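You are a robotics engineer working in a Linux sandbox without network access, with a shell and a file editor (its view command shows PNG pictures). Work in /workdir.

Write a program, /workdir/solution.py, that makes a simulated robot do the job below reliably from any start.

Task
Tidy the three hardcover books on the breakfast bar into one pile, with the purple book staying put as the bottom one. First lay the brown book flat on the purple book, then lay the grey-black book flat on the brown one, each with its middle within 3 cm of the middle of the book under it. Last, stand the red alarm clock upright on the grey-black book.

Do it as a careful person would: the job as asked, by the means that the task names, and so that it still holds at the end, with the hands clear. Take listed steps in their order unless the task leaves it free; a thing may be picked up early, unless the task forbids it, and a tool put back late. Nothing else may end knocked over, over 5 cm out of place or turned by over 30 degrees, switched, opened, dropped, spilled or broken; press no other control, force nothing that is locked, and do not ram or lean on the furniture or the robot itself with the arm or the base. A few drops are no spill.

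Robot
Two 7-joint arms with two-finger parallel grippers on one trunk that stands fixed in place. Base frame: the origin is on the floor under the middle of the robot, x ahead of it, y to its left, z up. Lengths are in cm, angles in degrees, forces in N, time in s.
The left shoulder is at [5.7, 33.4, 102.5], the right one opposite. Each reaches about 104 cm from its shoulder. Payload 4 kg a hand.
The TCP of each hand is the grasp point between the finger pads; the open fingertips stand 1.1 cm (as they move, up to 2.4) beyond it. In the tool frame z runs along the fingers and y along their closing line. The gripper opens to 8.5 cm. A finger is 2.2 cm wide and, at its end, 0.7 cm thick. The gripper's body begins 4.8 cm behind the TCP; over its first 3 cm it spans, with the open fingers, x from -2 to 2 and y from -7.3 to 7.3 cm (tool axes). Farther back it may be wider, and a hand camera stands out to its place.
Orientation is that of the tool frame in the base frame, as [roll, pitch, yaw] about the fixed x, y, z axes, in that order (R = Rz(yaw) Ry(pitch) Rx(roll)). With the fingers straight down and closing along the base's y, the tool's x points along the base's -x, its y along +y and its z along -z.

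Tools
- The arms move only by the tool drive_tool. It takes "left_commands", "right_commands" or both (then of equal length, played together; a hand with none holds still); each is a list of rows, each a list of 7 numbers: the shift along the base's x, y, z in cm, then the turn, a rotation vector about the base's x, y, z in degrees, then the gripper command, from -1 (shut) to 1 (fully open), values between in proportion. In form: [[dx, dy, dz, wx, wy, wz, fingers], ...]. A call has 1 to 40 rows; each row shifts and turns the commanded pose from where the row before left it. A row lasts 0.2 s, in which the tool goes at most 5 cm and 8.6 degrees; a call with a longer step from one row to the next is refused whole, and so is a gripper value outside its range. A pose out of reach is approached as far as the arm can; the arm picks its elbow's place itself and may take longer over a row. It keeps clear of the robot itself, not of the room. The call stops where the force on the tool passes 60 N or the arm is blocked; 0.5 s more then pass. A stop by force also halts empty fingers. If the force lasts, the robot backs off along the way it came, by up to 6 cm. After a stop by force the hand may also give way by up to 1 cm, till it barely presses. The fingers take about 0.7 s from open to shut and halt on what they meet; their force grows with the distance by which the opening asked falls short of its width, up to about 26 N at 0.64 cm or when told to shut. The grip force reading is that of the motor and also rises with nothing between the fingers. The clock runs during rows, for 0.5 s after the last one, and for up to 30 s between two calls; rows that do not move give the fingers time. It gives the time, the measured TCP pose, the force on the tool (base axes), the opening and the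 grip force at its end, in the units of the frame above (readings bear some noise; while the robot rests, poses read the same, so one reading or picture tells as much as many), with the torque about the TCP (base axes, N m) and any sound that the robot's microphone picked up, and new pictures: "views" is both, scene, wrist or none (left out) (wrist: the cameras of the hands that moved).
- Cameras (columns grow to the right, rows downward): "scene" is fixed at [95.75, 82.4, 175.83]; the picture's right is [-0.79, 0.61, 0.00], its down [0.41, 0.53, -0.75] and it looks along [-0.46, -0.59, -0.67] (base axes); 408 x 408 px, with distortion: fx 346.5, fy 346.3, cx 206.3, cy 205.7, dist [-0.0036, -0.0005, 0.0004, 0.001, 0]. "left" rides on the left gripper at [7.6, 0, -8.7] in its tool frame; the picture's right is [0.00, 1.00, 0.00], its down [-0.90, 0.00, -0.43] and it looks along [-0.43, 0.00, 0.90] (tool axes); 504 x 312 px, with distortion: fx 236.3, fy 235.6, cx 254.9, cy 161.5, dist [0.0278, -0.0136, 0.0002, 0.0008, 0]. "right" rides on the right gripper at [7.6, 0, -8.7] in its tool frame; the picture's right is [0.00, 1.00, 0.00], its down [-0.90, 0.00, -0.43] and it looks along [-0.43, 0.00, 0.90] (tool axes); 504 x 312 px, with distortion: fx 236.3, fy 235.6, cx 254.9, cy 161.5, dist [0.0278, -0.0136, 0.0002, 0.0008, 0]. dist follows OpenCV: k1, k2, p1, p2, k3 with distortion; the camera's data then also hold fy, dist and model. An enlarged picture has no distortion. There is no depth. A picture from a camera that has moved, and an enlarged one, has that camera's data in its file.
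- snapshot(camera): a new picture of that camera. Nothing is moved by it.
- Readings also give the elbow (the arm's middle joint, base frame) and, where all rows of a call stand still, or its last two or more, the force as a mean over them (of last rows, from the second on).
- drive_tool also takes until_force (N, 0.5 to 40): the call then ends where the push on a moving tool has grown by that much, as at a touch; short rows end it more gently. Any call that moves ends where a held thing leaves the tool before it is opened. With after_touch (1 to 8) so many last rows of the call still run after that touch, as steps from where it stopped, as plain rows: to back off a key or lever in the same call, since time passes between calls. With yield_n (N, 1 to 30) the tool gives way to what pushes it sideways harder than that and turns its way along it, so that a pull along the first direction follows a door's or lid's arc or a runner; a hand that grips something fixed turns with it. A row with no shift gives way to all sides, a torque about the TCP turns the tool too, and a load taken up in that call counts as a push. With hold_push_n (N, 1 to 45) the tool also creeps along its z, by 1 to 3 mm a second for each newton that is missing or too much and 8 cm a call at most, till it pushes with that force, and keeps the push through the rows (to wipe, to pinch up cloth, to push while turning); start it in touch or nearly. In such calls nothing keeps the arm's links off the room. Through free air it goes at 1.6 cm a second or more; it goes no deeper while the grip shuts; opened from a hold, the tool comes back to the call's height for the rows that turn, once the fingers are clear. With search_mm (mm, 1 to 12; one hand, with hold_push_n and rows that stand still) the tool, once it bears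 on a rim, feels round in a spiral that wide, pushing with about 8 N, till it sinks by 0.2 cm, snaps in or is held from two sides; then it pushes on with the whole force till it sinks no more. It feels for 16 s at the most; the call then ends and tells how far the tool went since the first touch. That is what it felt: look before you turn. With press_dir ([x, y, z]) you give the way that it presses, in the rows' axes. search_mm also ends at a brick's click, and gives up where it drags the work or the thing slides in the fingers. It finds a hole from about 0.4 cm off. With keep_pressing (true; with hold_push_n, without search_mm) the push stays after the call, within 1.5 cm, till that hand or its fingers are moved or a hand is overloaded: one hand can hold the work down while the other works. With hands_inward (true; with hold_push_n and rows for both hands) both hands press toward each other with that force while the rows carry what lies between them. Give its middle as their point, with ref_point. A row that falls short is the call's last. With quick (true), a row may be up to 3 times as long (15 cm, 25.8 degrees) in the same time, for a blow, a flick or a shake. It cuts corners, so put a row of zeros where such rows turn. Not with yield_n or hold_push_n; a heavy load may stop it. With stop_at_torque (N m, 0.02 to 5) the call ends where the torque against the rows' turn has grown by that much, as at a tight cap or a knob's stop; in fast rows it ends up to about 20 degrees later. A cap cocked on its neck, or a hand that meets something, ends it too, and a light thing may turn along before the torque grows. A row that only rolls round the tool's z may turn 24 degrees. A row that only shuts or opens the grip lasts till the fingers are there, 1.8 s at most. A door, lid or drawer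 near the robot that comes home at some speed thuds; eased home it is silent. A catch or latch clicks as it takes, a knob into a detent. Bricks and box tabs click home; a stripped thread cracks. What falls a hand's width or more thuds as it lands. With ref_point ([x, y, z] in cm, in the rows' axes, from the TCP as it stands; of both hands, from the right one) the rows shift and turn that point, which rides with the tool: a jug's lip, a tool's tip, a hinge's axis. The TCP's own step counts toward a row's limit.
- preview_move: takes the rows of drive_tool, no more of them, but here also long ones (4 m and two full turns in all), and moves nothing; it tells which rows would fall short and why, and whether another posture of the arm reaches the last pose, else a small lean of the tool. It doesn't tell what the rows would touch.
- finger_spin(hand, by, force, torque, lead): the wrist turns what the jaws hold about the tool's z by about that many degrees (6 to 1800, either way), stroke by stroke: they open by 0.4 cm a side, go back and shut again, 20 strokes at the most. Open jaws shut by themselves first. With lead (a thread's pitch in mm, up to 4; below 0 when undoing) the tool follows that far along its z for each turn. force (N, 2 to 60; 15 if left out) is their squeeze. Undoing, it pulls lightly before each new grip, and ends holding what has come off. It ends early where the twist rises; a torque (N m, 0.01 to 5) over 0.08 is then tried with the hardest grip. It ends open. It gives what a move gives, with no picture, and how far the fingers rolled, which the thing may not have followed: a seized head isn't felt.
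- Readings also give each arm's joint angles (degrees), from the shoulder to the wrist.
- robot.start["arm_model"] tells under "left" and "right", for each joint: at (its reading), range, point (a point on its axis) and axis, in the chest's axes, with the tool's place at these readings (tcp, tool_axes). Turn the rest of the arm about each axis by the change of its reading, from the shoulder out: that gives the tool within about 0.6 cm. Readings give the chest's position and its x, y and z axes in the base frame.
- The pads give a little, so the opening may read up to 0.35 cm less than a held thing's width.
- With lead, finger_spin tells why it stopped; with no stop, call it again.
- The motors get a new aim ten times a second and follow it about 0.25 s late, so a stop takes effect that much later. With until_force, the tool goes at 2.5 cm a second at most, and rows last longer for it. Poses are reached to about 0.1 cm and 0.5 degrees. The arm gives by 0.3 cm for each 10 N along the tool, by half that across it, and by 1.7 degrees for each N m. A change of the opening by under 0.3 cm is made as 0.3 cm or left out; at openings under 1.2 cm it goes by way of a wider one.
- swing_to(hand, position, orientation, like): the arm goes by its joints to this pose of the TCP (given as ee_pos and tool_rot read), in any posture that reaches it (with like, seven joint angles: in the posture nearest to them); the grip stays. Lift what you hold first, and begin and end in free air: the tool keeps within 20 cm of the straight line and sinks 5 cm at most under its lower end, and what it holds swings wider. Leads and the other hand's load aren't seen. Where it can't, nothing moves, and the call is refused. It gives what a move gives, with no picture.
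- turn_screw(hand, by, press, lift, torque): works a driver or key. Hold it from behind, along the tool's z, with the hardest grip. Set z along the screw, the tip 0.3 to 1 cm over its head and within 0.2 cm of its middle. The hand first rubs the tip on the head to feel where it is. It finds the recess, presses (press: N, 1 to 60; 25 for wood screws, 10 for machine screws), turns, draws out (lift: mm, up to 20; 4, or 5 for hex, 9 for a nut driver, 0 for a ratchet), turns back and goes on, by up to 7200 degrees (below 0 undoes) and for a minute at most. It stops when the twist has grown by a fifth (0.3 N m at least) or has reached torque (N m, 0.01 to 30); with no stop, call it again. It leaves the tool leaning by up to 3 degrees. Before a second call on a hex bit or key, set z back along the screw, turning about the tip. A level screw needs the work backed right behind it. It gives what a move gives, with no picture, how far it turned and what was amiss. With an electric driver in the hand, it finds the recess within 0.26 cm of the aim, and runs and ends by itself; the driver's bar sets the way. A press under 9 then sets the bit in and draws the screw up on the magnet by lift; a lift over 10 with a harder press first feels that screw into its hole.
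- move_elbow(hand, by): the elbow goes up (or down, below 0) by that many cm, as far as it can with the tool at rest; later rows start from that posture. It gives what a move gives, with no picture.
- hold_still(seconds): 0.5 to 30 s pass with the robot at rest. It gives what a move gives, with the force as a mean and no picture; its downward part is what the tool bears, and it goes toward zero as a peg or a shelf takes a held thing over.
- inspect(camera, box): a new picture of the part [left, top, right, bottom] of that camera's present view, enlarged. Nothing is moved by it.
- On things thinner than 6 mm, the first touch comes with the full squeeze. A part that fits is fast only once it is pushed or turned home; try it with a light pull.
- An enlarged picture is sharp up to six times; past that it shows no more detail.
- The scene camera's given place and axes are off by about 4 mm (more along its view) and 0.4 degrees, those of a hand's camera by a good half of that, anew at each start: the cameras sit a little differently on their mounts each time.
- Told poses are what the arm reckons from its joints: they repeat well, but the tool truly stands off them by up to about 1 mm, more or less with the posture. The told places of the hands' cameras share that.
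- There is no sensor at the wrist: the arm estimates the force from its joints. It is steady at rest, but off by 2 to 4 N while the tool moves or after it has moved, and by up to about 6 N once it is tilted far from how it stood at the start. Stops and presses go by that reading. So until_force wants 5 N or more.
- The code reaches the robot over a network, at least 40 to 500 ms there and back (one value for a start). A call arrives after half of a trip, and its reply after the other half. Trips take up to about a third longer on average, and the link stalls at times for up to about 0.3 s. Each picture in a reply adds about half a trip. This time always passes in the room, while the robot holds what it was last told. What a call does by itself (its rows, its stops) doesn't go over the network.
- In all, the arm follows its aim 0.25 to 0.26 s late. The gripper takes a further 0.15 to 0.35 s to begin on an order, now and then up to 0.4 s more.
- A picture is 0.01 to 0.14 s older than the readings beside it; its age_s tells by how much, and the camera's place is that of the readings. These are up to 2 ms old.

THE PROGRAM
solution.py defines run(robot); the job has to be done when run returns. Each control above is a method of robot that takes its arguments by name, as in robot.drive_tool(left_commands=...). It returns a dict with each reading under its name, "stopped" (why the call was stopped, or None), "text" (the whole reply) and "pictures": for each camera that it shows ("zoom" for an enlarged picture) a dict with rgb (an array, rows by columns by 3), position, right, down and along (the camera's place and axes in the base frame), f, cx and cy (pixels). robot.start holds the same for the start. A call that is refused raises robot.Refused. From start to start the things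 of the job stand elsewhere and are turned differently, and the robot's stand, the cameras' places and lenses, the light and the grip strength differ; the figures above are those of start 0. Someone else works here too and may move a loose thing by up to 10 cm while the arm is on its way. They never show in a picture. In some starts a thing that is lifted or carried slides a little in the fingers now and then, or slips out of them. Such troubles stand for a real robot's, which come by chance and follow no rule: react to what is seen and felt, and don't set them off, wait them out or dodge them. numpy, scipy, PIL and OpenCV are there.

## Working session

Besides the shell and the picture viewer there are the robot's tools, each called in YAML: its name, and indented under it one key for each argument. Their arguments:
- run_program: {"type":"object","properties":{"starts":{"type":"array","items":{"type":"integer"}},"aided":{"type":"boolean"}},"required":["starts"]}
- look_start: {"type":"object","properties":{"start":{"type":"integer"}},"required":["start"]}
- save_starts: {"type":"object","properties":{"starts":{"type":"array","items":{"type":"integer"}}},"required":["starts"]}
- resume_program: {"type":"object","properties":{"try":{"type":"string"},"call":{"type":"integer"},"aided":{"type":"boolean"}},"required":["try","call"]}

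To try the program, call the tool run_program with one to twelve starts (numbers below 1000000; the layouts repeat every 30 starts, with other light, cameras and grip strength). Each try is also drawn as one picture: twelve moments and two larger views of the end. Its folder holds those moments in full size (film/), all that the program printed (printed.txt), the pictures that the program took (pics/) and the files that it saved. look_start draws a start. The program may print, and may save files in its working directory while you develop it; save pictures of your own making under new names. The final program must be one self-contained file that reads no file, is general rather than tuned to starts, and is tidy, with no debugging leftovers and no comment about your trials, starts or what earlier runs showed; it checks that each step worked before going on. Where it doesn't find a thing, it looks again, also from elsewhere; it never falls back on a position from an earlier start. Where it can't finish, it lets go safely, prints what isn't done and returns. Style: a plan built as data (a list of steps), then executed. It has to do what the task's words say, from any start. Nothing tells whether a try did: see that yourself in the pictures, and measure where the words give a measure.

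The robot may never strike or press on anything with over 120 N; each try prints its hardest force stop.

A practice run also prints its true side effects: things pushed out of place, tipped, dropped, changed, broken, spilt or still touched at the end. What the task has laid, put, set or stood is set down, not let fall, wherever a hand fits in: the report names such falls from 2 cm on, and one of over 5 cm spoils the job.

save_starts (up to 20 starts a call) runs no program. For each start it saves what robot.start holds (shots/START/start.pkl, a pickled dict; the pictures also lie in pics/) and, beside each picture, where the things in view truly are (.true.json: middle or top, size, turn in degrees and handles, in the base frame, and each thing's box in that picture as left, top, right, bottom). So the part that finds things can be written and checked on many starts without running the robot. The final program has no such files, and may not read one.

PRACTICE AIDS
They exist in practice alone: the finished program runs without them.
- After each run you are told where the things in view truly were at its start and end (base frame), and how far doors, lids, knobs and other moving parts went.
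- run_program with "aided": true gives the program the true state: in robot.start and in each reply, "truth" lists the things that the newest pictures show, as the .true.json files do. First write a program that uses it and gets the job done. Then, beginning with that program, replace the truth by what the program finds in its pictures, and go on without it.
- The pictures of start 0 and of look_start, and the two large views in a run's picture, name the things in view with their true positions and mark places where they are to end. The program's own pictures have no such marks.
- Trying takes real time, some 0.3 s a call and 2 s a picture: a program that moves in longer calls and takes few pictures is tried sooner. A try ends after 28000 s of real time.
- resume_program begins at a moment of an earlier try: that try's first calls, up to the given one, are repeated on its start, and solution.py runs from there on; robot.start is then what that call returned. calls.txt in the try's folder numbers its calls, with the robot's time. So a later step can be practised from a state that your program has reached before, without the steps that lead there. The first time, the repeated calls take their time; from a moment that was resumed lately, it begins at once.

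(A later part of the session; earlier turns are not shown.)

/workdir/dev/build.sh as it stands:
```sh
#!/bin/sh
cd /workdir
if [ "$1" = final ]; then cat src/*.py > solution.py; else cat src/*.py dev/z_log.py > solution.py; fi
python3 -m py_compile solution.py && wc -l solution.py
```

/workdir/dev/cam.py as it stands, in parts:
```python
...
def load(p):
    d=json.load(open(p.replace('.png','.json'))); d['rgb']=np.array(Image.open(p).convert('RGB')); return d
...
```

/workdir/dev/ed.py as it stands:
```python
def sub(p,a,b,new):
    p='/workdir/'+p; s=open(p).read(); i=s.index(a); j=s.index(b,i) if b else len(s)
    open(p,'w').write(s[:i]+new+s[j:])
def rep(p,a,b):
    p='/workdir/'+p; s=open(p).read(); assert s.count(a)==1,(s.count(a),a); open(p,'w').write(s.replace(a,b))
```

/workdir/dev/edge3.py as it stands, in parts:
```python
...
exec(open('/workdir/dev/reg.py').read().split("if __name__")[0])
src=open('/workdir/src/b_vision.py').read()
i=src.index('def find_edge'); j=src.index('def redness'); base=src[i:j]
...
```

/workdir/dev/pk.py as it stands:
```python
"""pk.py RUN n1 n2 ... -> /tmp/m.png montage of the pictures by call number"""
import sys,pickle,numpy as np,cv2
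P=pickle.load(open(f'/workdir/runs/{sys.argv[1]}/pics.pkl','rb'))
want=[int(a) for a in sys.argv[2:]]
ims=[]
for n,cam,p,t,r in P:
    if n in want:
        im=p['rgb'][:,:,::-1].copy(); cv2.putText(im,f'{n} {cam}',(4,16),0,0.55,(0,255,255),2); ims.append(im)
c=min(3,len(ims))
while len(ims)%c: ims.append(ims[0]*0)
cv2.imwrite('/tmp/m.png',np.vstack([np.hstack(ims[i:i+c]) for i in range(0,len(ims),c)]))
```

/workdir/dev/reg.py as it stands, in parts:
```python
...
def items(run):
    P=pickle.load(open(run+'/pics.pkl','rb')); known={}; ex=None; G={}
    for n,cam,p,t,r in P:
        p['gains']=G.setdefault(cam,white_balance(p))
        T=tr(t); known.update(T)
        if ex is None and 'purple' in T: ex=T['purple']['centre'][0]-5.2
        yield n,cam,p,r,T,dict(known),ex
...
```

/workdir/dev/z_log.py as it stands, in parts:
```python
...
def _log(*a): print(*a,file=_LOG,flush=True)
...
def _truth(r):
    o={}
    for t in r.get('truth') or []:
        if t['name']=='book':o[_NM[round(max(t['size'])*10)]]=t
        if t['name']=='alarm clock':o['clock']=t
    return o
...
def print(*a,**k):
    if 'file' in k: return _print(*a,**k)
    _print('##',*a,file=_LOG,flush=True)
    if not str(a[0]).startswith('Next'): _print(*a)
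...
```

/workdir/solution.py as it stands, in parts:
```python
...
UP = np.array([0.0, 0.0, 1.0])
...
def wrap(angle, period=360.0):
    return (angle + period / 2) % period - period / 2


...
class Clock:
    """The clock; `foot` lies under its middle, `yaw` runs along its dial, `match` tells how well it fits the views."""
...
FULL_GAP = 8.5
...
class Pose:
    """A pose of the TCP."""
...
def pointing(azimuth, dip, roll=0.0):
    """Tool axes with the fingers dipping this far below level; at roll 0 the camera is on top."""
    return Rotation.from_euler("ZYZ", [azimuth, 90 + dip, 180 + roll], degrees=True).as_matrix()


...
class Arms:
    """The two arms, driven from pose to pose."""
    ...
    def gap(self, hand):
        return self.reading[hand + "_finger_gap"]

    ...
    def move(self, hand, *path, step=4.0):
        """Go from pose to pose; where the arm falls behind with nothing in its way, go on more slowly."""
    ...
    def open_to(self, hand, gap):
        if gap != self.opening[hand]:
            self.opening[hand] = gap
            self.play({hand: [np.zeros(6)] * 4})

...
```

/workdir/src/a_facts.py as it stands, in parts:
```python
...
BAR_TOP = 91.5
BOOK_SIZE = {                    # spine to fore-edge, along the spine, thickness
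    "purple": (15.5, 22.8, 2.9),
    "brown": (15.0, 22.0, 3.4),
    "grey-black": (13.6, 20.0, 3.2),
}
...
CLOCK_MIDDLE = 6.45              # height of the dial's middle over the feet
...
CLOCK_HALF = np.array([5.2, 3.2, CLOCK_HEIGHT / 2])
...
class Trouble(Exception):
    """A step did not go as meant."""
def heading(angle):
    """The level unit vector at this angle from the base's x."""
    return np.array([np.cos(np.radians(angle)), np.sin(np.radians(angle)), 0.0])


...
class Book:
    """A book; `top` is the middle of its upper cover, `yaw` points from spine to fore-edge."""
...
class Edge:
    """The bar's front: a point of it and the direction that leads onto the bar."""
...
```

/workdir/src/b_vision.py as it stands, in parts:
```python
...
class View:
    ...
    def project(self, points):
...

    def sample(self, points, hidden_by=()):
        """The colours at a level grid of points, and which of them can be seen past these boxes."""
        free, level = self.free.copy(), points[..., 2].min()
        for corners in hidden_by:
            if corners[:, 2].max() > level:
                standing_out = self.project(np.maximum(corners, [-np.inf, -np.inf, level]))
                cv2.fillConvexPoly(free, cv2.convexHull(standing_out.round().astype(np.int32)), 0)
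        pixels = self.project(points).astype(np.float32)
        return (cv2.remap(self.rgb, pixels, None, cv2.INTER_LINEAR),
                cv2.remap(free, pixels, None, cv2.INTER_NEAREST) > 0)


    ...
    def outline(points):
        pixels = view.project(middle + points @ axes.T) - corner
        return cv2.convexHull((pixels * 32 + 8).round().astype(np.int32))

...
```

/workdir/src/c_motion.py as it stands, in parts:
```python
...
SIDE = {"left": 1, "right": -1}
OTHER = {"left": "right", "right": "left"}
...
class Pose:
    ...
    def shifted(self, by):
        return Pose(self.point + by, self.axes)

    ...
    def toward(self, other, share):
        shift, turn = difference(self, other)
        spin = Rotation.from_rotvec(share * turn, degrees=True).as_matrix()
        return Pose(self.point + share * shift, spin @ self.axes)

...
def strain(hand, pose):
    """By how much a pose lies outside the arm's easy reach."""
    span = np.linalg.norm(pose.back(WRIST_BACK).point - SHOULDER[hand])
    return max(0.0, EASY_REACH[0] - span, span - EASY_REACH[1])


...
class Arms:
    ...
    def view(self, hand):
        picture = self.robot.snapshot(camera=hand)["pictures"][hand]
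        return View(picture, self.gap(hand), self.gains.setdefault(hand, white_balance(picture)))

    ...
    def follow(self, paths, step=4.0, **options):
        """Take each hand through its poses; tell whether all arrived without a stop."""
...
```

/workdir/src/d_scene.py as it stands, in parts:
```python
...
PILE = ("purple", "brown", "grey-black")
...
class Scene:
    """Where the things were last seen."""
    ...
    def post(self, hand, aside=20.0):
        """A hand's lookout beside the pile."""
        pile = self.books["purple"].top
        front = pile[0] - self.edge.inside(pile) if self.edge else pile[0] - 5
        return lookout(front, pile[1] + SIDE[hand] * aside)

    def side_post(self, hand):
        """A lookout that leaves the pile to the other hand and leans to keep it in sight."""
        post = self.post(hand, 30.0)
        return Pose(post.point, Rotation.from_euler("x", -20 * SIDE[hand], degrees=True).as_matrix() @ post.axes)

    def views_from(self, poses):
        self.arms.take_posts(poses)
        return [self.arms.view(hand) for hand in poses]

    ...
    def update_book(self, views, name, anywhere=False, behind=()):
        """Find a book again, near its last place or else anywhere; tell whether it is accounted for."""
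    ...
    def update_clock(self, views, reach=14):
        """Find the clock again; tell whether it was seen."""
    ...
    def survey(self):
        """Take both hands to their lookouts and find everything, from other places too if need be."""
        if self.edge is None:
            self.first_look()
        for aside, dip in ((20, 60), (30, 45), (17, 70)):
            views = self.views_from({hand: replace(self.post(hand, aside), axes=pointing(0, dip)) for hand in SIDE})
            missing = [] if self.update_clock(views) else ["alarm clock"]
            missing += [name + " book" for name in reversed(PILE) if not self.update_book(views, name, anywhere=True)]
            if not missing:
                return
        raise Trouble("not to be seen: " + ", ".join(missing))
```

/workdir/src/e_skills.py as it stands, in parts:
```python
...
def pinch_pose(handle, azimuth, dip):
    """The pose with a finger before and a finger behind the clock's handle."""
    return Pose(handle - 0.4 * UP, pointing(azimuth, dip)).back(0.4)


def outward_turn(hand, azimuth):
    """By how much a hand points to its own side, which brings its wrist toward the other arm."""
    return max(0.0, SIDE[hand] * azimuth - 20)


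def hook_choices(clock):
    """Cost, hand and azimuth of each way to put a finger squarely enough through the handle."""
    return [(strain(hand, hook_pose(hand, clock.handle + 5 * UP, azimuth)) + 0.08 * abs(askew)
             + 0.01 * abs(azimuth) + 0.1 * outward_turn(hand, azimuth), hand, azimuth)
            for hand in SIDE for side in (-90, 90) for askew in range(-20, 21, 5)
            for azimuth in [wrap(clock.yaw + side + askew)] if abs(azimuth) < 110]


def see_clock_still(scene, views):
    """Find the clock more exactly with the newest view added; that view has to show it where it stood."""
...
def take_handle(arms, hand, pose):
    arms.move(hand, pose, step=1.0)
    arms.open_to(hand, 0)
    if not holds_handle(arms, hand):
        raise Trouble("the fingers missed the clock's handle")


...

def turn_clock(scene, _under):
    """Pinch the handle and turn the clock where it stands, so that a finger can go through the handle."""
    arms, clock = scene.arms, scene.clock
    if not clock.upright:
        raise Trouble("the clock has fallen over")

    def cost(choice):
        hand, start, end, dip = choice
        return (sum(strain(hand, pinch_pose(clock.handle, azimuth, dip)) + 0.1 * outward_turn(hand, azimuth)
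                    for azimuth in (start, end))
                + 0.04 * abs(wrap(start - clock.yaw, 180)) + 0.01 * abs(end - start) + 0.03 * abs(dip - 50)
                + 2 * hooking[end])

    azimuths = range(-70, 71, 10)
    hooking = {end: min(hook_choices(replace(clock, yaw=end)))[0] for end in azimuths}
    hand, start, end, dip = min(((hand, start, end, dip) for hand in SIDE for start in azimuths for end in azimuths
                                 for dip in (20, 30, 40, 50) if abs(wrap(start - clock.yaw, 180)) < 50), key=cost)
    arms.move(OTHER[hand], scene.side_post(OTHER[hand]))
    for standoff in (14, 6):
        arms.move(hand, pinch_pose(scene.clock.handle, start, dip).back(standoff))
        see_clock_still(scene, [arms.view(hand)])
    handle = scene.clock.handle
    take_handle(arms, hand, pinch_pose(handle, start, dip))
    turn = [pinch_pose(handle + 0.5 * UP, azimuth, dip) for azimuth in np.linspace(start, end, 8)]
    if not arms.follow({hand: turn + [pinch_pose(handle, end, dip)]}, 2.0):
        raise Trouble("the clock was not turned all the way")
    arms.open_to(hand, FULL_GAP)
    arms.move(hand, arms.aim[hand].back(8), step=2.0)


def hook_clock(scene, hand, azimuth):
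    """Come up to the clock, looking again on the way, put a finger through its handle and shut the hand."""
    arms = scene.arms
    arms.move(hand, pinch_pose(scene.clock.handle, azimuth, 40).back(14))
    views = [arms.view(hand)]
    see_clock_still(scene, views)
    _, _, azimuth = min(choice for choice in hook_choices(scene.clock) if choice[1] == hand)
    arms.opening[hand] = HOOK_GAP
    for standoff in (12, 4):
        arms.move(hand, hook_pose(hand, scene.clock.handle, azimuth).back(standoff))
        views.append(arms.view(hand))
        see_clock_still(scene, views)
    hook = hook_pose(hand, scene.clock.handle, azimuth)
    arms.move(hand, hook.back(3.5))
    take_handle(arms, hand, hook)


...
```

```bash
cd /workdir; grep ">>>" runs/040_start26/log.txt; python3 - <<'EOF'
import pickle,numpy as np,cv2
P=pickle.load(open('/workdir/runs/040_start26/pics.pkl','rb'))
ims=[cv2.resize(p['rgb'][0:220,130:350,::-1],None,fx=1.7,fy=1.7,interpolation=cv2.INTER_CUBIC) for n,c,p,t,r in P[1:]]
cv2.imwrite('/tmp/m.png',np.vstack([np.hstack(ims[:4]),np.hstack(ims[4:8])]))
EOF
```

```text
>>> before ([90.5, -0.1, 99.1], 175.0, 4, [91.3, 107.0])
>>> in place ([90.5, -0.1, 99.1], 175.0, 4, [91.3, 107.0])
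>>> 2 cm ([90.5, -0.1, 99.1], 175.0, 4, [91.3, 107.0])
>>> shut ([90.5, 0.0, 99.1], 170.0, 3, [91.3, 107.0])
>>> lifted ([91.0, 0.4, 99.3], 170.0, 4, [91.3, 107.3])
>>> half ([91.1, 0.1, 99.3], 155.0, 6, [91.1, 107.5])
>>> turned ([91.1, -0.1, 99.3], 140.0, 7, [91.1, 107.5])
>>> down ([91.1, -0.1, 99.3], 140.0, 7, [91.1, 107.5])
>>> open ([92.2, -0.4, 99.1], 140.0, 4, [91.3, 107.0])
```

View /tmp/m.png

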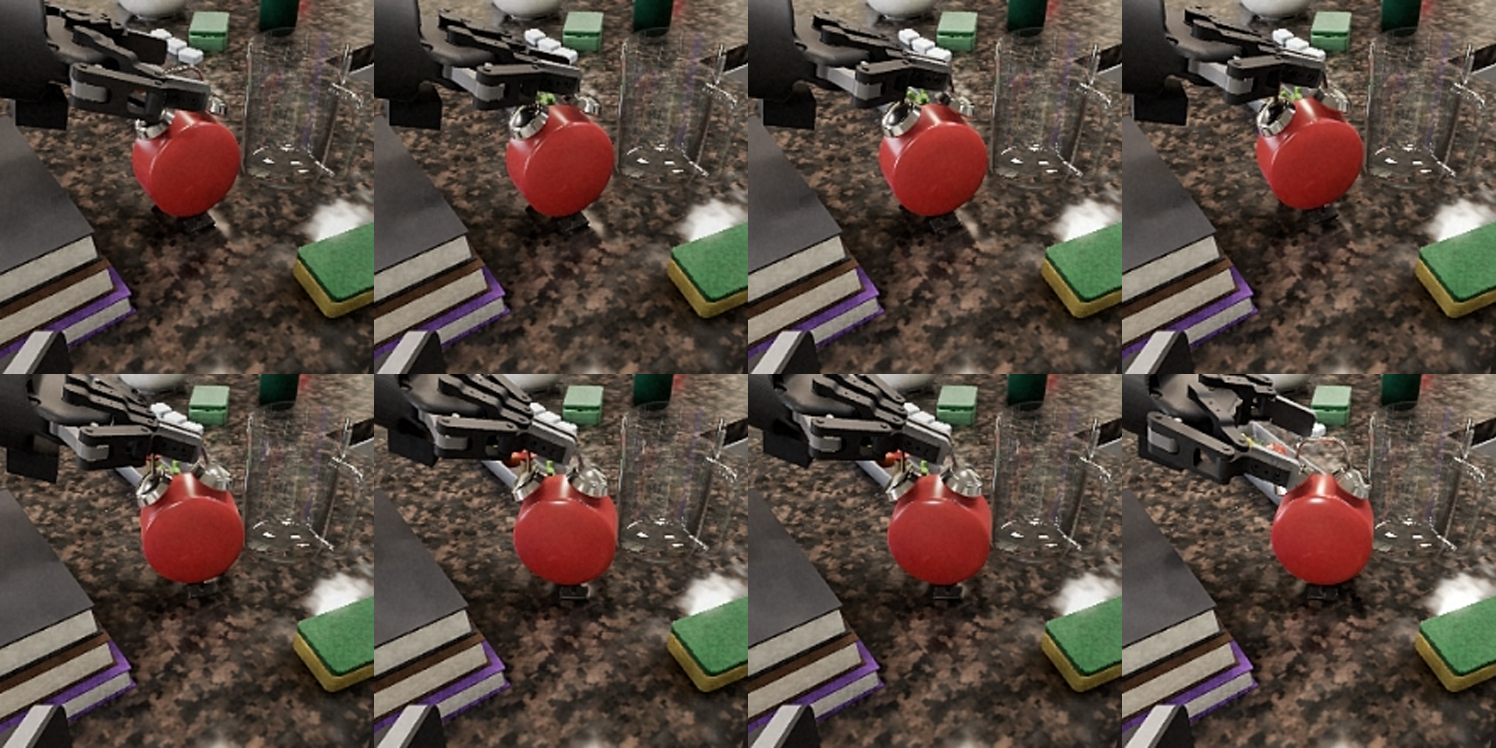

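```bash
cd /workdir; cat > dev/x7.py <<'EOF'

def _run(robot):
    a=Arms(robot); hand='left'
    def see(w):
        r=robot.snapshot(camera='right'); t=_truth(r).get('clock'); _log('>>>',w,t and (t['centre'],t['yaw'],t['tilt'],t['foot_top_z']),a.gap(hand)); return t
    a.move('right',Pose(np.array([76,-26,112.]),pointing(55,25)))
    t=see('before')
    for dip,back,low,shift in ((20,1.8,0.4,-2),(20,1.3,0.4,-2),(20,2.3,0.2,0),(35,1.4,0.4,0),(35,0.4,0.0,0),(50,0.4,0.4,0),(50,1.2,0.4,0)):
        handle=Clock(np.array(t['centre'])-7.6*UP,t['yaw']).handle
        az=wrap(t['yaw'],180)
        P=lambda h,az:Pose(h-low*UP,pointing(az,dip)).back(back)
        _log('>>> ==',dip,back,low,shift)
        a.move(hand,P(handle,az).back(4),P(handle,az),step=1.0)
        a.open_to(hand,0)
        a.move(hand,P(handle+1.0*UP,az),step=1); see('lifted')
        h2=handle+[shift,0,0]; e=-30 if az>-20 else -10
        a.move(hand,P(h2+1.0*UP,e),step=2); see('turned')
        a.move(hand,P(h2,e),step=1)
        a.open_to(hand,FULL_GAP); t=see('open')
        a.move(hand,a.aim[hand].back(4))
EOF
cat src/*.py dev/z_log.py dev/x7.py > solution.py
```

```text
(no output)
```

resume_program:
  try: "039_start26"
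  call: 101
  aided: true

```text
start 26: the program ran to its end; ended at 252 s after 62 calls; force stops 0; side effects: none; picture: runs/041_start26/film.png
truly, at the start (base frame, cm): book middle [71.8, 29.5, 93.2], turned -46.0 degrees; book middle [71.5, 2.6, 93.0], turned 0.0 degrees; book middle [71.0, -27.0, 93.1], turned 0.0 degrees; alarm clock middle [90.5, -0.1, 99.1], turned 175.0 degrees
truly, at the end (base frame, cm): book middle [71.0, 3.0, 96.1], turned -1.0 degrees; book middle [71.5, 2.6, 93.0], turned -1.0 degrees; book middle [71.4, 2.8, 99.4], turned -1.0 degrees; alarm clock middle [91.8, 3.4, 99.1], turned 150.0 degrees; measuring jug middle [104.0, -2.3, 98.5], turned -90.0 degrees; broccoli stalk middle [99.0, 17.1, 93.9], turned -90.0 degrees; apple core middle [99.0, 22.4, 94.4], turned -90.0 degrees; scrap dish middle [99.0, 25.0, 93.0], turned -90.0 degrees; sponge middle [98.0, -17.0, 93.1]; carrot top middle [99.0, 27.6, 93.6], turned -90.0 degrees; kitchen scale tare button middle [96.4, -40.5, 93.4], slid to -0.0 (shut 0.0, open 0.2); lemon end middle [99.0, 32.8, 93.1], turned -90.0 degrees; kitchen scale middle [105.0, -35.0, 92.4], turned -90.0 degrees; dishwasher tablet middle [111.5, 32.0, 92.3], turned -70.0 degrees; dishwasher tablet middle [111.5, 37.0, 92.3], turned -80.0 degrees; kitchen faucet tap lever middle [124.3, -18.0, 98.4], turned to -0.0 degrees (shut 0.0, open 40.0)
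truly, parts that move: kitchen scale tare button slides from 0 (shut) to 2 (open) mm: -0 at the start, -0 to -0 on the way, -0 at the end; kitchen faucet tap lever turns from 0 (shut) to 40 (open) degrees: -0 at the start, -0 to -0 on the way, -0 at the end
Traceback (most recent call last):
  File "solution.py", line 1292, in run
    try: _run(p)
         ~~~~^^^
  File "solution.py", line 1307, in _run
    a.move(hand,P(handle,az).back(4),P(handle,az),step=1.0)
    ~~~~~~^^^^^^^^^^^^^^^^^^^^^^^^^^^^^^^^^^^^^^^^^^^^^^^^^
  File "solution.py", line 559, in move
    raise Trouble(f"the {hand} hand did not get where it was sent")
<run_path>.Trouble: the left hand did not get where it was sent
```

```bash
cd /workdir; grep ">>>\|Trouble\|Error" runs/041_start26/log.txt
```

```text
>>> before ([90.5, -0.1, 99.1], 175.0, 4, [91.3, 107.0]) 8.51
>>> == 20 1.8 0.4 -2
>>> lifted ([90.5, 0.1, 99.9], 174.0, 2, [92.1, 107.7]) 0.37
>>> turned ([88.5, 0.4, 100.0], 150.0, 0, [92.3, 107.7]) 0.37
>>> open ([88.8, 0.8, 99.1], 150.0, 4, [91.3, 107.0]) 8.51
>>> == 20 1.3 0.4 -2
>>> lifted ([89.2, 1.1, 100.0], 150.0, 2, [92.2, 107.8]) 0.37
>>> turned ([87.3, 1.2, 100.0], 169.0, 2, [92.1, 107.9]) 0.37
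>>> open ([87.8, 1.8, 99.1], 170.0, 4, [91.3, 107.0]) 8.51
>>> == 20 2.3 0.2 0
>>> lifted ([87.8, 2.0, 100.2], 169.0, 1, [92.4, 108.0]) 0.37
>>> turned ([87.9, 2.2, 100.1], 150.0, 1, [92.4, 107.8]) 0.37
>>> open ([88.2, 2.7, 99.1], 150.0, 4, [91.3, 107.0]) 8.51
>>> == 35 1.4 0.4 0
>>> lifted ([88.6, 2.9, 100.1], 150.0, 2, [92.2, 108.0]) 0.37
>>> turned ([88.8, 3.1, 100.1], 169.0, 3, [92.1, 108.1]) 0.37
>>> open ([89.4, 3.6, 99.1], 169.0, 4, [91.3, 107.0]) 8.47
>>> == 35 0.4 0.0 0
>>> lifted ([90.6, 3.9, 99.9], 168.0, 8, [91.5, 108.2]) 0.37
>>> turned ([90.4, 3.5, 100.0], 150.0, 9, [91.6, 108.3]) 0.37
>>> open ([91.8, 3.4, 99.1], 150.0, 4, [91.3, 107.0]) 8.51
>>> == 50 0.4 0.4 0
    raise Trouble(f"the {hand} hand did not get where it was sent")
<run_path>.Trouble: the left hand did not get where it was sent
```

```bash
cd /workdir; grep -B9 "Trouble: the clock is not" runs/039_start26/log.txt | grep -v "      book" | cut -c1-200 | head -24; grep -B3 "Trouble: the clock was not" runs/039_start26/log.txt | cut -c1-260 | head -9
```

```text
## Next: turn the alarm clock's handle toward a hand
180 t=333.7 make_ready>ease left n=4 p=[51.17, 30.83, 126.88] r=[179.7, -30.1, 0.0] F=[0.9, 0.2, 0.8] gap=8.47 q=[-19, 0, -23, 73, 2, 77, -4] 
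181 t=335.8 make_ready>ease>swing left n=0 p=[51.22, 30.74, 126.96] r=[179.7, -30.1, 0.0] F=[0.3, 0.9, 0.5] gap=8.47 q=[-19, 0, -23, 73, 2, 77, -4] 
182 t=338.1 make_ready>ease left n=4 p=[63.17, 22.84, 124.09] r=[-179.8, -29.8, 0.0] F=[0.8, 0.4, 0.5] gap=8.47 q=[-2, 20, -26, 56, 19, 78, -20] 
183 t=339.5 turn_clock>move left n=3 p=[63.15, 32.87, 124.07] r=[157.5, -28.0, 11.3] F=[1.0, 1.0, 0.5] gap=8.47 q=[-31, 19, -30, 61, -11, 73, 0] 
184 t=341.7 turn_clock>move right n=8 p=[85.58, -4.99, 111.23] r=[179.8, -70.1, 20.4] F=[-0.3, 1.6, -1.9] gap=8.51 q=[20, 39, 3, 75, 27, -6, -28] 
185 snap right ['turn_clock', 'view'] 
      clock True [98.28 -1.79 91.5 ] [129.98   0.8    1.  ] err (array([ 0.08, -0.39,  0.1 ]), -9)
## Trouble: the clock is not seen where it stood
--
## Next: turn the alarm clock's handle toward a hand
190 t=349.3 make_ready>ease left n=4 p=[51.21, 30.71, 126.91] r=[179.8, -30.2, 0.0] F=[0.2, 0.5, 1.8] gap=8.47 q=[-18, 0, -22, 73, 2, 77, -4] 
191 t=351.4 make_ready>ease>swing left n=0 p=[51.15, 30.78, 126.94] r=[179.9, -30.1, -0.1] F=[0.2, 0.6, 1.2] gap=8.47 q=[-18, 0, -22, 73, 2, 77, -4] 
192 t=353.5 make_ready>ease left n=4 p=[63.22, 22.89, 124.1] r=[179.9, -30.1, -0.1] F=[0.7, -0.3, -0.1] gap=8.47 q=[-2, 19, -25, 57, 18, 77, -20] 
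193 t=354.8 turn_clock>move left n=3 p=[63.14, 32.78, 124.17] r=[157.3, -27.8, 11.2] F=[1.3, 0.3, -0.4] gap=8.47 q=[-30, 19, -28, 60, -11, 74, 0] 
194 t=357.7 turn_clock>move right n=8 p=[85.67, -5.12, 111.32] r=[-179.3, -69.9, 19.0] F=[0.5, 1.9, -0.9] gap=8.51 q=[19, 39, 1, 75, 16, -4, -16] 
195 snap right ['turn_clock', 'view'] 
      clock True [98.27 -1.74 91.5 ] [128.12   0.79   1.  ] err (array([ 0.07, -0.34,  0.1 ]), -11)
## Trouble: the clock is not seen where it stood
226 t=408.3 turn_clock>take_handle>open_to left n=4 p=[99.82, -0.82, 106.46] r=[179.1, -69.9, -19.3] F=[0.0, 1.3, 0.8] gap=0.37 q=[14, 72, -41, 21, 56, 23, -19] 
227 t=411.6 turn_clock left n=9 p=[99.56, -0.74, 106.72] r=[179.1, -70.5, -35.0] F=[2.3, 3.3, 3.3] gap=0.37 q=[12, 80, -92, 6, 60, 35, 32] 
228 t=413.8 turn_clock left n=8 p=[99.57, -0.71, 106.71] r=[179.1, -70.5, -34.9] F=[2.3, 3.5, 4.2] gap=0.37 q=[12, 80, -92, 6, 60, 35, 32] 
## Trouble: the clock was not turned all the way
--
250 t=451.3 turn_clock left n=9 p=[101.23, -0.81, 106.47] r=[179.1, -70.0, -22.1] F=[1.6, 2.1, 0.8] gap=0.37 q=[18, 78, -29, 2, 21, 30, 8] 
      >> left hand out of reach, approached as far as the arm can: row 3 (row 3: joint 4 at its end (1 is at the shoulder); short by 0.2 cm and 3.0 degrees)
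251 t=453.5 turn_clock left n=8 p=[101.24, -0.74, 106.46] r=[179.1, -70.0, -22.0] F=[1.6, 2.2, 0.6] gap=0.37 q=[18, 78, -29, 2, 21, 30, 8] 
## Trouble: the clock was not turned all the way
```

```bash
cd /workdir; grep -B14 "Trouble: the clock is not" runs/039_start26/log.txt | grep "clock True\|snap" | cut -c1-200 | head -4; python3 dev/pk.py 039_start26 178 179 185
```

```text
178 snap left ['survey', 'views_from', 'view'] TRUTH clock=[98.2, -1.4, 99.1] yaw139.0 tilt4 z[91.3, 107.0]
179 snap right ['survey', 'views_from', 'view'] 
      clock True [97.92  0.02 91.5 ] [41.42  0.83  1.  ] err (array([-0.28,  1.42,  0.1 ]), -98)
185 snap right ['turn_clock', 'view'] 
```

View /tmp/m.png

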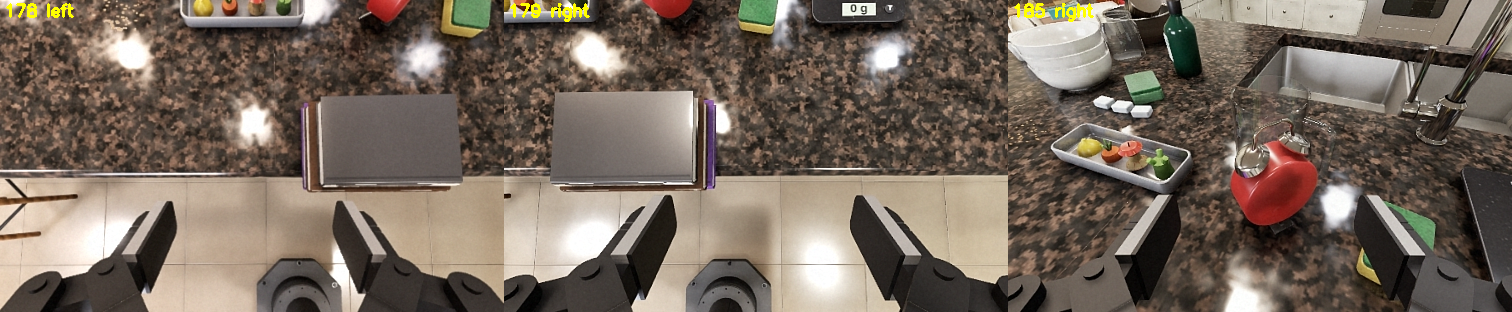

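```bash
cd /workdir; cp -r src dev/src_v038; cat > /tmp/e.py <<'EOF'
exec(open('/workdir/dev/ed.py').read())
rep('src/e_skills.py','''    """The pose with a finger before and a finger behind the clock's handle."""
    return Pose(handle - 0.4 * UP, pointing(azimuth, dip)).back(0.4)
''','''    """The pose with a fingertip on either side of the handle's middle, from where the clock hangs plumb."""
    return Pose(handle - 0.4 * UP, pointing(azimuth, dip)).back(1.7)
''')
sub('src/e_skills.py','def turn_clock(','def hook_clock(','''def choose_turn(scene):
    """Hand, dip, first and last azimuth and draw toward the robot of the turn that best leads to a hook."""
    clock, inward = scene.clock, heading(scene.edge.yaw)
    books = np.vstack([book.outline() for book in scene.books.values()])
    draws = [draw for draw in range(7) if draw == 0
             or np.linalg.norm((books - clock.foot + draw * inward)[:, :2], axis=1).min() > CLOCK_HALF[0] + 2]
    azimuths = range(-70, 71, 10)
    hooking = {(end, draw): min(hook_choices(Clock(clock.foot - draw * inward, end)))[0]
               for end in azimuths for draw in draws}

    def best_turn(hand, dip):
        def effort(azimuth, draw=0):
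            pose = pinch_pose(clock.handle - draw * inward, azimuth, dip)
            return strain(hand, pose) + 0.1 * outward_turn(hand, azimuth)

        starts = {start: effort(start) + 0.04 * askew for start in azimuths
                  for askew in [abs(wrap(start - clock.yaw, 180))] if askew < 50}
        ends = {(end, draw): effort(end, draw) + 2 * hook + 0.3 * draw for (end, draw), hook in hooking.items()}
        return min((starts[start] + ends[end, draw] + 0.01 * abs(end - start) + 0.03 * abs(dip - 50),
                    hand, dip, start, end, draw) for start in starts for end, draw in ends)

    return min(best_turn(hand, dip) for hand in SIDE for dip in (20, 30, 40, 50))[1:]


def turn_clock(scene, _under):
    """Pinch the handle and turn the clock, nearer if it stands far out, so that a finger can go through the handle."""
    arms = scene.arms
    if not scene.clock.upright:
        raise Trouble("the clock has fallen over")
    hand, dip, start, end, draw = choose_turn(scene)
    arms.move(OTHER[hand], scene.side_post(OTHER[hand]))
    for standoff in (13, 5):
        arms.move(hand, pinch_pose(scene.clock.handle, start, dip).back(standoff))
        see_clock_still(scene, [arms.view(hand)])
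    taken = pinch_pose(scene.clock.handle, start, dip)
    turned = pinch_pose(scene.clock.handle - draw * heading(scene.edge.yaw), end, dip)
    take_handle(arms, hand, taken)
    turn = [taken.toward(turned, share).shifted(0.8 * UP) for share in np.linspace(0, 1, 8)]
    if not arms.follow({hand: turn + [turned]}, 2.0):
        raise Trouble("the clock was not turned all the way")
    arms.open_to(hand, FULL_GAP)
    arms.move(hand, turned.back(7), step=2.0)


''')
rep('src/e_skills.py','pinch_pose(scene.clock.handle, azimuth, 40).back(14))','pinch_pose(scene.clock.handle, azimuth, 40).back(13))')
sub('src/d_scene.py','''        for aside, dip in ((20, 60)''',None,'''        missing = {"alarm clock", *(name + " book" for name in PILE)}
        for aside, dip in ((20, 60), (30, 45), (17, 70)):
            views = self.views_from({hand: replace(self.post(hand, aside), axes=pointing(0, dip)) for hand in SIDE})
            if "alarm clock" in missing and self.update_clock(views):
                if any(view.frames(self.clock.foot + CLOCK_MIDDLE * UP) for view in views):
                    missing.remove("alarm clock")
            missing -= {name + " book" for name in reversed(PILE) if self.update_book(views, name, anywhere=True)}
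            if not missing:
                return
        raise Trouble("not to be seen: " + ", ".join(sorted(missing)))
''')
rep('src/b_vision.py','''    def sample(self, points''','''    def frames(self, point, margin=12):
        """Whether a point lies well within the picture."""
        pixel = self.project(point)
        return bool((pixel > margin).all() and (pixel < np.subtract(self.rgb.shape[1::-1], margin)).all())

    def sample(self, points''')
EOF
python3 /tmp/e.py; cat > dev/turnsweep.py <<'EOF'
import time,collections
from multiprocessing import Pool
exec(''.join(open(f'/workdir/src/{f}.py').read() for f in ('a_facts','b_vision','c_motion','d_scene','e_skills')))
def one(a):
    px,py,dx,dy,yaw=a
    s=Scene(None); s.edge=Edge(np.array([px-5.3,0,BAR_TOP]),0.0); z=BAR_TOP
    for n in PILE: z+=BOOK_SIZE[n][2]; s.books[n]=Book(n,np.array([px,py,z]))
    s.clock=Clock(np.array([px+dx,py+dy,BAR_TOP]),yaw); T=[]
    for k in range(5):
        c=min(hook_choices(s.clock))[0]
        if c<3: break
        h,dip,st,en,dr=choose_turn(s)
        T.append((h[0],dip,st,en,dr,round(strain(h,pinch_pose(s.clock.handle,st,dip)),1),round(strain(h,pinch_pose(s.clock.handle-[dr,0,0],en,dip)),1)))
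        s.clock=Clock(s.clock.foot-[dr-0.5,0,0],en)
    return a,round(c,1),T
if __name__=='__main__':
    A=[(px,2.6,dx,dy,yaw) for px in(61.5,66.5,71.5) for dx in(13,16,19,24,28) for dy in(-25,-15,-8,-2.6,4,12,22) for yaw in(-30,-15,0,15,30,50,90)]
    t=time.time()
    with Pool() as p: R=p.map(one,A,8)
    print(time.time()-t,collections.Counter((r[0][2],len(r[2])) for r in R))
    for dx in(13,16,19,24,28):
        Q=[r for r in R if r[0][2]==dx and r[2]]
        print(dx,'end cost max',max(r[1] for r in Q),'strain max',max(max(t[5:]) for r in Q for t in r[2]),'draws',collections.Counter(r[2][0][4] for r in Q),'dips',collections.Counter(r[2][0][1] for r in Q))
    for r in [r for r in R if r[0][2]<=19 and r[2] and (len(r[2])>1 or r[1]>2.2 or max(r[2][0][5:])>3)][:40]: print(r)
EOF
python3 dev/turnsweep.py | sed 's/np.float64//g'
```

```text
18.630128383636475 Counter({(13, 0): 116, (16, 0): 102, (24, 1): 82, (19, 0): 78, (28, 1): 74, (19, 1): 69, (16, 1): 45, (24, 0): 45, (28, 2): 42, (13, 1): 31, (28, 0): 26, (24, 2): 20, (28, 3): 5})
13 end cost max 1.8 strain max 0.3 draws Counter({0: 17, 3: 8, 5: 3, 4: 3}) dips Counter({40: 15, 30: 8, 20: 7, 50: 1})
16 end cost max 1.9 strain max 1.1 draws Counter({0: 13, 1: 12, 2: 10, 6: 8, 5: 2}) dips Counter({20: 22, 40: 10, 30: 7, 50: 6})
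19 end cost max 2.0 strain max 0.6 draws Counter({4: 27, 0: 15, 5: 11, 3: 8, 6: 4, 2: 3, 1: 1}) dips Counter({20: 44, 40: 13, 30: 11, 50: 1})
24 end cost max 2.5 strain max 9.8 draws Counter({6: 57, 4: 15, 5: 12, 0: 10, 3: 4, 2: 3, 1: 1}) dips Counter({20: 82, 30: 16, 40: 4})
28 end cost max 2.9 strain max 15.3 draws Counter({6: 102, 3: 9, 4: 7, 5: 3}) dips Counter({20: 113, 30: 8})
```

```bash
cd /workdir; sh dev/build.sh
```

```text
1316 solution.py
```

run_program:
  starts: [26,56,86,54,165,166,139,152,156,158,53,58]
  aided: true

```text
start 26: the program ran to its end; ended at 231 s after 138 calls; force stops 0; side effects: none; picture: runs/042_start26/film.png
truly, at the start (base frame, cm): book middle [71.8, 29.5, 93.2], turned -46.0 degrees; book middle [71.5, 2.6, 93.0], turned 0.0 degrees; book middle [71.0, -27.0, 93.1], turned 0.0 degrees; alarm clock middle [90.5, -0.1, 99.1], turned 175.0 degrees
truly, at the end (base frame, cm): book middle [71.0, 2.9, 96.1], turned -1.0 degrees; book middle [71.5, 2.6, 93.0], turned -1.0 degrees; book middle [71.4, 2.7, 99.4], turned -3.0 degrees; alarm clock middle [71.3, 3.5, 108.6], turned 126.0 degrees
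truly, parts that move: kitchen scale tare button slides from 0 (shut) to 2 (open) mm: -0 at the start, -0 to -0 on the way, -0 at the end; kitchen faucet tap lever turns from 0 (shut) to 40 (open) degrees: -0 at the start, -0 to -0 on the way, -0 at the end
Done: the books are piled and the clock stands on them.

start 56: the program ran to its end; ended at 236 s after 136 calls; force stops 0; side effects: none; picture: runs/042_start56/film.png
truly, at the start (base frame, cm): book middle [71.8, 29.5, 93.2], turned -46.0 degrees; book middle [71.5, 2.6, 93.0], turned 0.0 degrees; book middle [71.0, -27.0, 93.1], turned 0.0 degrees; alarm clock middle [90.5, -0.2, 99.1], turned 175.0 degrees
truly, at the end (base frame, cm): book middle [71.7, 2.5, 96.1], turned 14.0 degrees; book middle [71.5, 2.6, 93.0], turned 0.0 degrees; book middle [71.5, 2.6, 99.4], turned 14.0 degrees; alarm clock middle [72.2, 3.3, 108.6], turned 131.0 degrees
truly, parts that move: kitchen scale tare button slides from 0 (shut) to 2 (open) mm: -0 at the start, -0 to -0 on the way, -0 at the end; kitchen faucet tap lever turns from 0 (shut) to 40 (open) degrees: -0 at the start, -0 to -0 on the way, -0 at the end
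Done: the books are piled and the clock stands on them.

start 86: the program ran to its end; ended at 302 s after 182 calls; force stops 0; side effects: none; picture: runs/042_start86/film.png
truly, at the start (base frame, cm): book middle [71.8, 29.5, 93.2], turned -46.0 degrees; book middle [71.5, 2.6, 93.0], turned 0.0 degrees; book middle [71.0, -27.0, 93.1], turned 0.0 degrees; alarm clock middle [90.5, -0.2, 99.1], turned 175.0 degrees
truly, at the end (base frame, cm): book middle [71.6, 2.3, 96.1], turned 1.0 degrees; book middle [71.5, 2.6, 93.0], turned 1.0 degrees; book middle [71.6, 2.1, 99.4], turned 0.0 degrees; alarm clock middle [72.6, 2.8, 108.6], turned 129.0 degrees
truly, parts that move: kitchen scale tare button slides from 0 (shut) to 2 (open) mm: -0 at the start, -0 to -0 on the way, -0 at the end; kitchen faucet tap lever turns from 0 (shut) to 40 (open) degrees: -0 at the start, -0 to -0 on the way, -0 at the end
Trouble: the brown book has slipped in the fingers
Trouble: the spine of the brown book is no longer within reach
Done: the books are piled and the clock stands on them.

start 54: the program ran to its end; ended at 204 s after 132 calls; force stops 0; side effects: none; picture: runs/042_start54/film.png
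truly, at the start (base frame, cm): book middle [66.8, 29.5, 93.2], turned -46.0 degrees; book middle [66.5, 2.6, 93.0], turned 0.0 degrees; book middle [66.0, -27.0, 93.1], turned 0.0 degrees; alarm clock middle [81.0, -10.9, 99.1], turned 1.0 degrees
truly, at the end (base frame, cm): book middle [66.6, 2.7, 96.1], turned 0.0 degrees; book middle [66.5, 2.6, 93.0], turned 0.0 degrees; book middle [66.2, 2.7, 99.4], turned 0.0 degrees; alarm clock middle [66.1, 2.4, 108.6], turned 46.0 degrees
truly, parts that move: kitchen scale tare button slides from 0 (shut) to 2 (open) mm: -0 at the start, -0 to -0 on the way, -0 at the end; kitchen faucet tap lever turns from 0 (shut) to 40 (open) degrees: -0 at the start, -0 to -0 on the way, -0 at the end
Done: the books are piled and the clock stands on them.

start 165: the program ran to its end; ended at 315 s after 162 calls; force stops 0; side effects: none; picture: runs/042_start165/film.png
truly, at the start (base frame, cm): book middle [66.8, 29.5, 93.2], turned -46.0 degrees; book middle [66.5, 2.6, 93.0], turned 0.0 degrees; book middle [66.0, -27.0, 93.1], turned 0.0 degrees; alarm clock middle [79.9, -14.4, 99.1], turned 6.0 degrees
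truly, at the end (base frame, cm): book middle [66.4, 2.7, 96.1], turned -2.0 degrees; book middle [66.5, 2.6, 93.0], turned -1.0 degrees; book middle [66.3, 2.7, 99.4], turned -3.0 degrees; alarm clock middle [66.3, 3.1, 108.6], turned 51.0 degrees
truly, parts that move: kitchen scale tare button slides from 0 (shut) to 2 (open) mm: -0 at the start, -0 to -0 on the way, -0 at the end; kitchen faucet tap lever turns from 0 (shut) to 40 (open) degrees: -0 at the start, -0 to -0 on the way, -0 at the end
Trouble: the spine of the grey-black book is no longer within reach
Done: the books are piled and the clock stands on them.

start 166: the program ran to its end; ended at 263 s after 161 calls; force stops 0; side effects: none; picture: runs/042_start166/film.png
truly, at the start (base frame, cm): book middle [71.8, 24.5, 93.2], turned -46.0 degrees; book middle [71.5, -2.4, 93.0], turned 0.0 degrees; book middle [71.0, -32.0, 93.1], turned 0.0 degrees; alarm clock middle [86.7, 9.4, 99.1], turned 157.0 degrees
truly, at the end (base frame, cm): book middle [71.3, -2.4, 96.1], turned 0.0 degrees; book middle [71.5, -2.4, 93.0], turned 0.0 degrees; book middle [71.3, -2.6, 99.4], turned 0.0 degrees; alarm clock middle [71.3, -2.1, 108.6], turned 130.0 degrees
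truly, parts that move: kitchen scale tare button slides from 0 (shut) to 2 (open) mm: -0 at the start, -0 to -0 on the way, -0 at the end
Trouble: the grey-black book has slipped in the fingers
Done: the books are piled and the clock stands on them.

start 139: the program ran to its end; ended at 286 s after 155 calls; force stops 0; side effects: none; picture: runs/042_start139/film.png
truly, at the start (base frame, cm): book middle [71.8, 34.5, 93.2], turned -46.0 degrees; book middle [71.5, 7.6, 93.0], turned 0.0 degrees; book middle [71.0, -22.0, 93.1], turned 0.0 degrees; alarm clock middle [88.8, -1.6, 99.1], turned 165.0 degrees
truly, at the end (base frame, cm): book middle [71.6, 7.5, 96.1], turned 2.0 degrees; book middle [71.5, 7.6, 93.0], turned 1.0 degrees; book middle [71.7, 7.2, 99.4], turned 2.0 degrees; alarm clock middle [71.8, 7.4, 108.6], turned 129.0 degrees
truly, parts that move: kitchen scale tare button slides from 0 (shut) to 2 (open) mm: -0 at the start, -0 to -0 on the way, -0 at the end; kitchen faucet tap lever turns from 0 (shut) to 40 (open) degrees: -0 at the start, -0 to -0 on the way, -0 at the end
Trouble: the spine of the brown book is no longer within reach
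Done: the books are piled and the clock stands on them.

start 152: the program ran to its end; ended at 272 s after 132 calls; force stops 0; side effects: none; picture: runs/042_start152/film.png
truly, at the start (base frame, cm): book middle [66.8, 29.5, 93.2], turned -46.0 degrees; book middle [66.5, 2.6, 93.0], turned 0.0 degrees; book middle [66.0, -27.0, 93.1], turned 0.0 degrees; alarm clock middle [84.2, -4.7, 99.1], turned 5.0 degrees
truly, at the end (base frame, cm): book middle [66.6, 2.5, 96.1], turned 2.0 degrees; book middle [66.5, 2.6, 93.0], turned 1.0 degrees; book middle [66.3, 2.3, 99.4], turned 3.0 degrees; alarm clock middle [66.8, 1.9, 108.6], turned 48.0 degrees
truly, parts that move: kitchen scale tare button slides from 0 (shut) to 2 (open) mm: -0 at the start, -0 to -0 on the way, -0 at the end; kitchen faucet tap lever turns from 0 (shut) to 40 (open) degrees: -0 at the start, -0 to -0 on the way, -0 at the end; kitchen faucet spout turns from 0 (shut) to 60 (open) degrees: 40 at the start, 40 to 40 on the way, 40 at the end
Done: the books are piled and the clock stands on them.

start 156: the program ran to its end; ended at 222 s after 134 calls; force stops 0; side effects: none; picture: runs/042_start156/film.png
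truly, at the start (base frame, cm): book middle [66.8, 34.5, 93.2], turned -46.0 degrees; book middle [66.5, 7.6, 93.0], turned 0.0 degrees; book middle [66.0, -22.0, 93.1], turned 0.0 degrees; alarm clock middle [81.6, 20.0, 99.1], turned 158.0 degrees
truly, at the end (base frame, cm): book middle [66.3, 7.8, 96.1], turned 3.0 degrees; book middle [66.5, 7.6, 93.0], turned 0.0 degrees; book middle [66.2, 7.3, 99.4], turned 2.0 degrees; alarm clock middle [66.2, 7.5, 108.6], turned 116.0 degrees
truly, parts that move: kitchen scale tare button slides from 0 (shut) to 2 (open) mm: -0 at the start, -0 to -0 on the way, -0 at the end
Done: the books are piled and the clock stands on them.

start 158: the program ran to its end; ended at 251 s after 134 calls; force stops 0; side effects: none; picture: runs/042_start158/film.png
truly, at the start (base frame, cm): book middle [71.8, 24.5, 93.2], turned -46.0 degrees; book middle [71.5, -2.4, 93.0], turned 0.0 degrees; book middle [71.0, -32.0, 93.1], turned 0.0 degrees; alarm clock middle [90.4, -10.5, 99.1], turned -21.0 degrees
truly, at the end (base frame, cm): book middle [71.6, -2.3, 96.1], turned 1.0 degrees; book middle [71.5, -2.4, 93.0], turned 0.0 degrees; book middle [71.9, -2.5, 99.4], turned 1.0 degrees; alarm clock middle [72.1, -2.7, 108.6], turned -40.0 degrees
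truly, parts that move: kitchen scale tare button slides from 0 (shut) to 2 (open) mm: -0 at the start, -0 to -0 on the way, -0 at the end; kitchen faucet tap lever turns from 0 (shut) to 40 (open) degrees: -0 at the start, -0 to -0 on the way, -0 at the end; kitchen faucet spout turns from 0 (shut) to 60 (open) degrees: 40 at the start, 40 to 40 on the way, 40 at the end
Done: the books are piled and the clock stands on them.

start 53: the program ran to its end; ended at 198 s after 119 calls; force stops 0; side effects: none; picture: runs/042_start53/film.png
truly, at the start (base frame, cm): book middle [71.8, 29.5, 93.2], turned -46.0 degrees; book middle [71.5, 2.6, 93.0], turned 0.0 degrees; book middle [71.0, -27.0, 93.1], turned 0.0 degrees; alarm clock middle [88.1, -0.5, 99.1], turned 149.0 degrees
truly, at the end (base frame, cm): book middle [71.5, 2.7, 96.1], turned -5.0 degrees; book middle [71.5, 2.6, 93.0], turned -2.0 degrees; book middle [71.7, 3.1, 99.4], turned -5.0 degrees; alarm clock middle [71.4, 3.6, 108.6], turned 140.0 degrees
truly, parts that move: kitchen scale tare button slides from 0 (shut) to 2 (open) mm: -0 at the start, -0 to -0 on the way, -0 at the end; kitchen faucet tap lever turns from 0 (shut) to 40 (open) degrees: -0 at the start, -0 to -0 on the way, -0 at the end
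Done: the books are piled and the clock stands on them.

start 58: the program ran to its end; ended at 226 s after 140 calls; force stops 0; side effects: book on the floor; book was dropped, not set down; picture: runs/042_start58/film.png
truly, at the start (base frame, cm): book middle [61.8, 24.5, 93.2], turned -46.0 degrees; book middle [61.5, -2.4, 93.0], turned 0.0 degrees; book middle [61.0, -32.0, 93.1], turned 0.0 degrees; alarm clock middle [77.0, 2.9, 99.1], turned -179.0 degrees
truly, at the end (base frame, cm): book middle [61.4, -2.0, 96.1], turned -1.0 degrees; book middle [61.5, -2.4, 93.0], turned -1.0 degrees; book middle [35.2, -24.3, 1.6], turned -149.0 degrees; alarm clock middle [77.0, 2.9, 99.1], turned -179.0 degrees
truly, parts that move: kitchen scale tare button slides from 0 (shut) to 2 (open) mm: -0 at the start, -0 to -0 on the way, -0 at the end
Trouble: the fingers missed the brown book
Trouble: the left hand did not get where it was sent
Trouble: the right hand did not get where it was sent
Trouble: the right hand did not get where it was sent
Trouble: the right hand did not get where it was sent
Not done: lay the grey-black book on the brown book
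Not done: centre the grey-black book on the brown book
Not done: stand the alarm clock on the grey-black book
```

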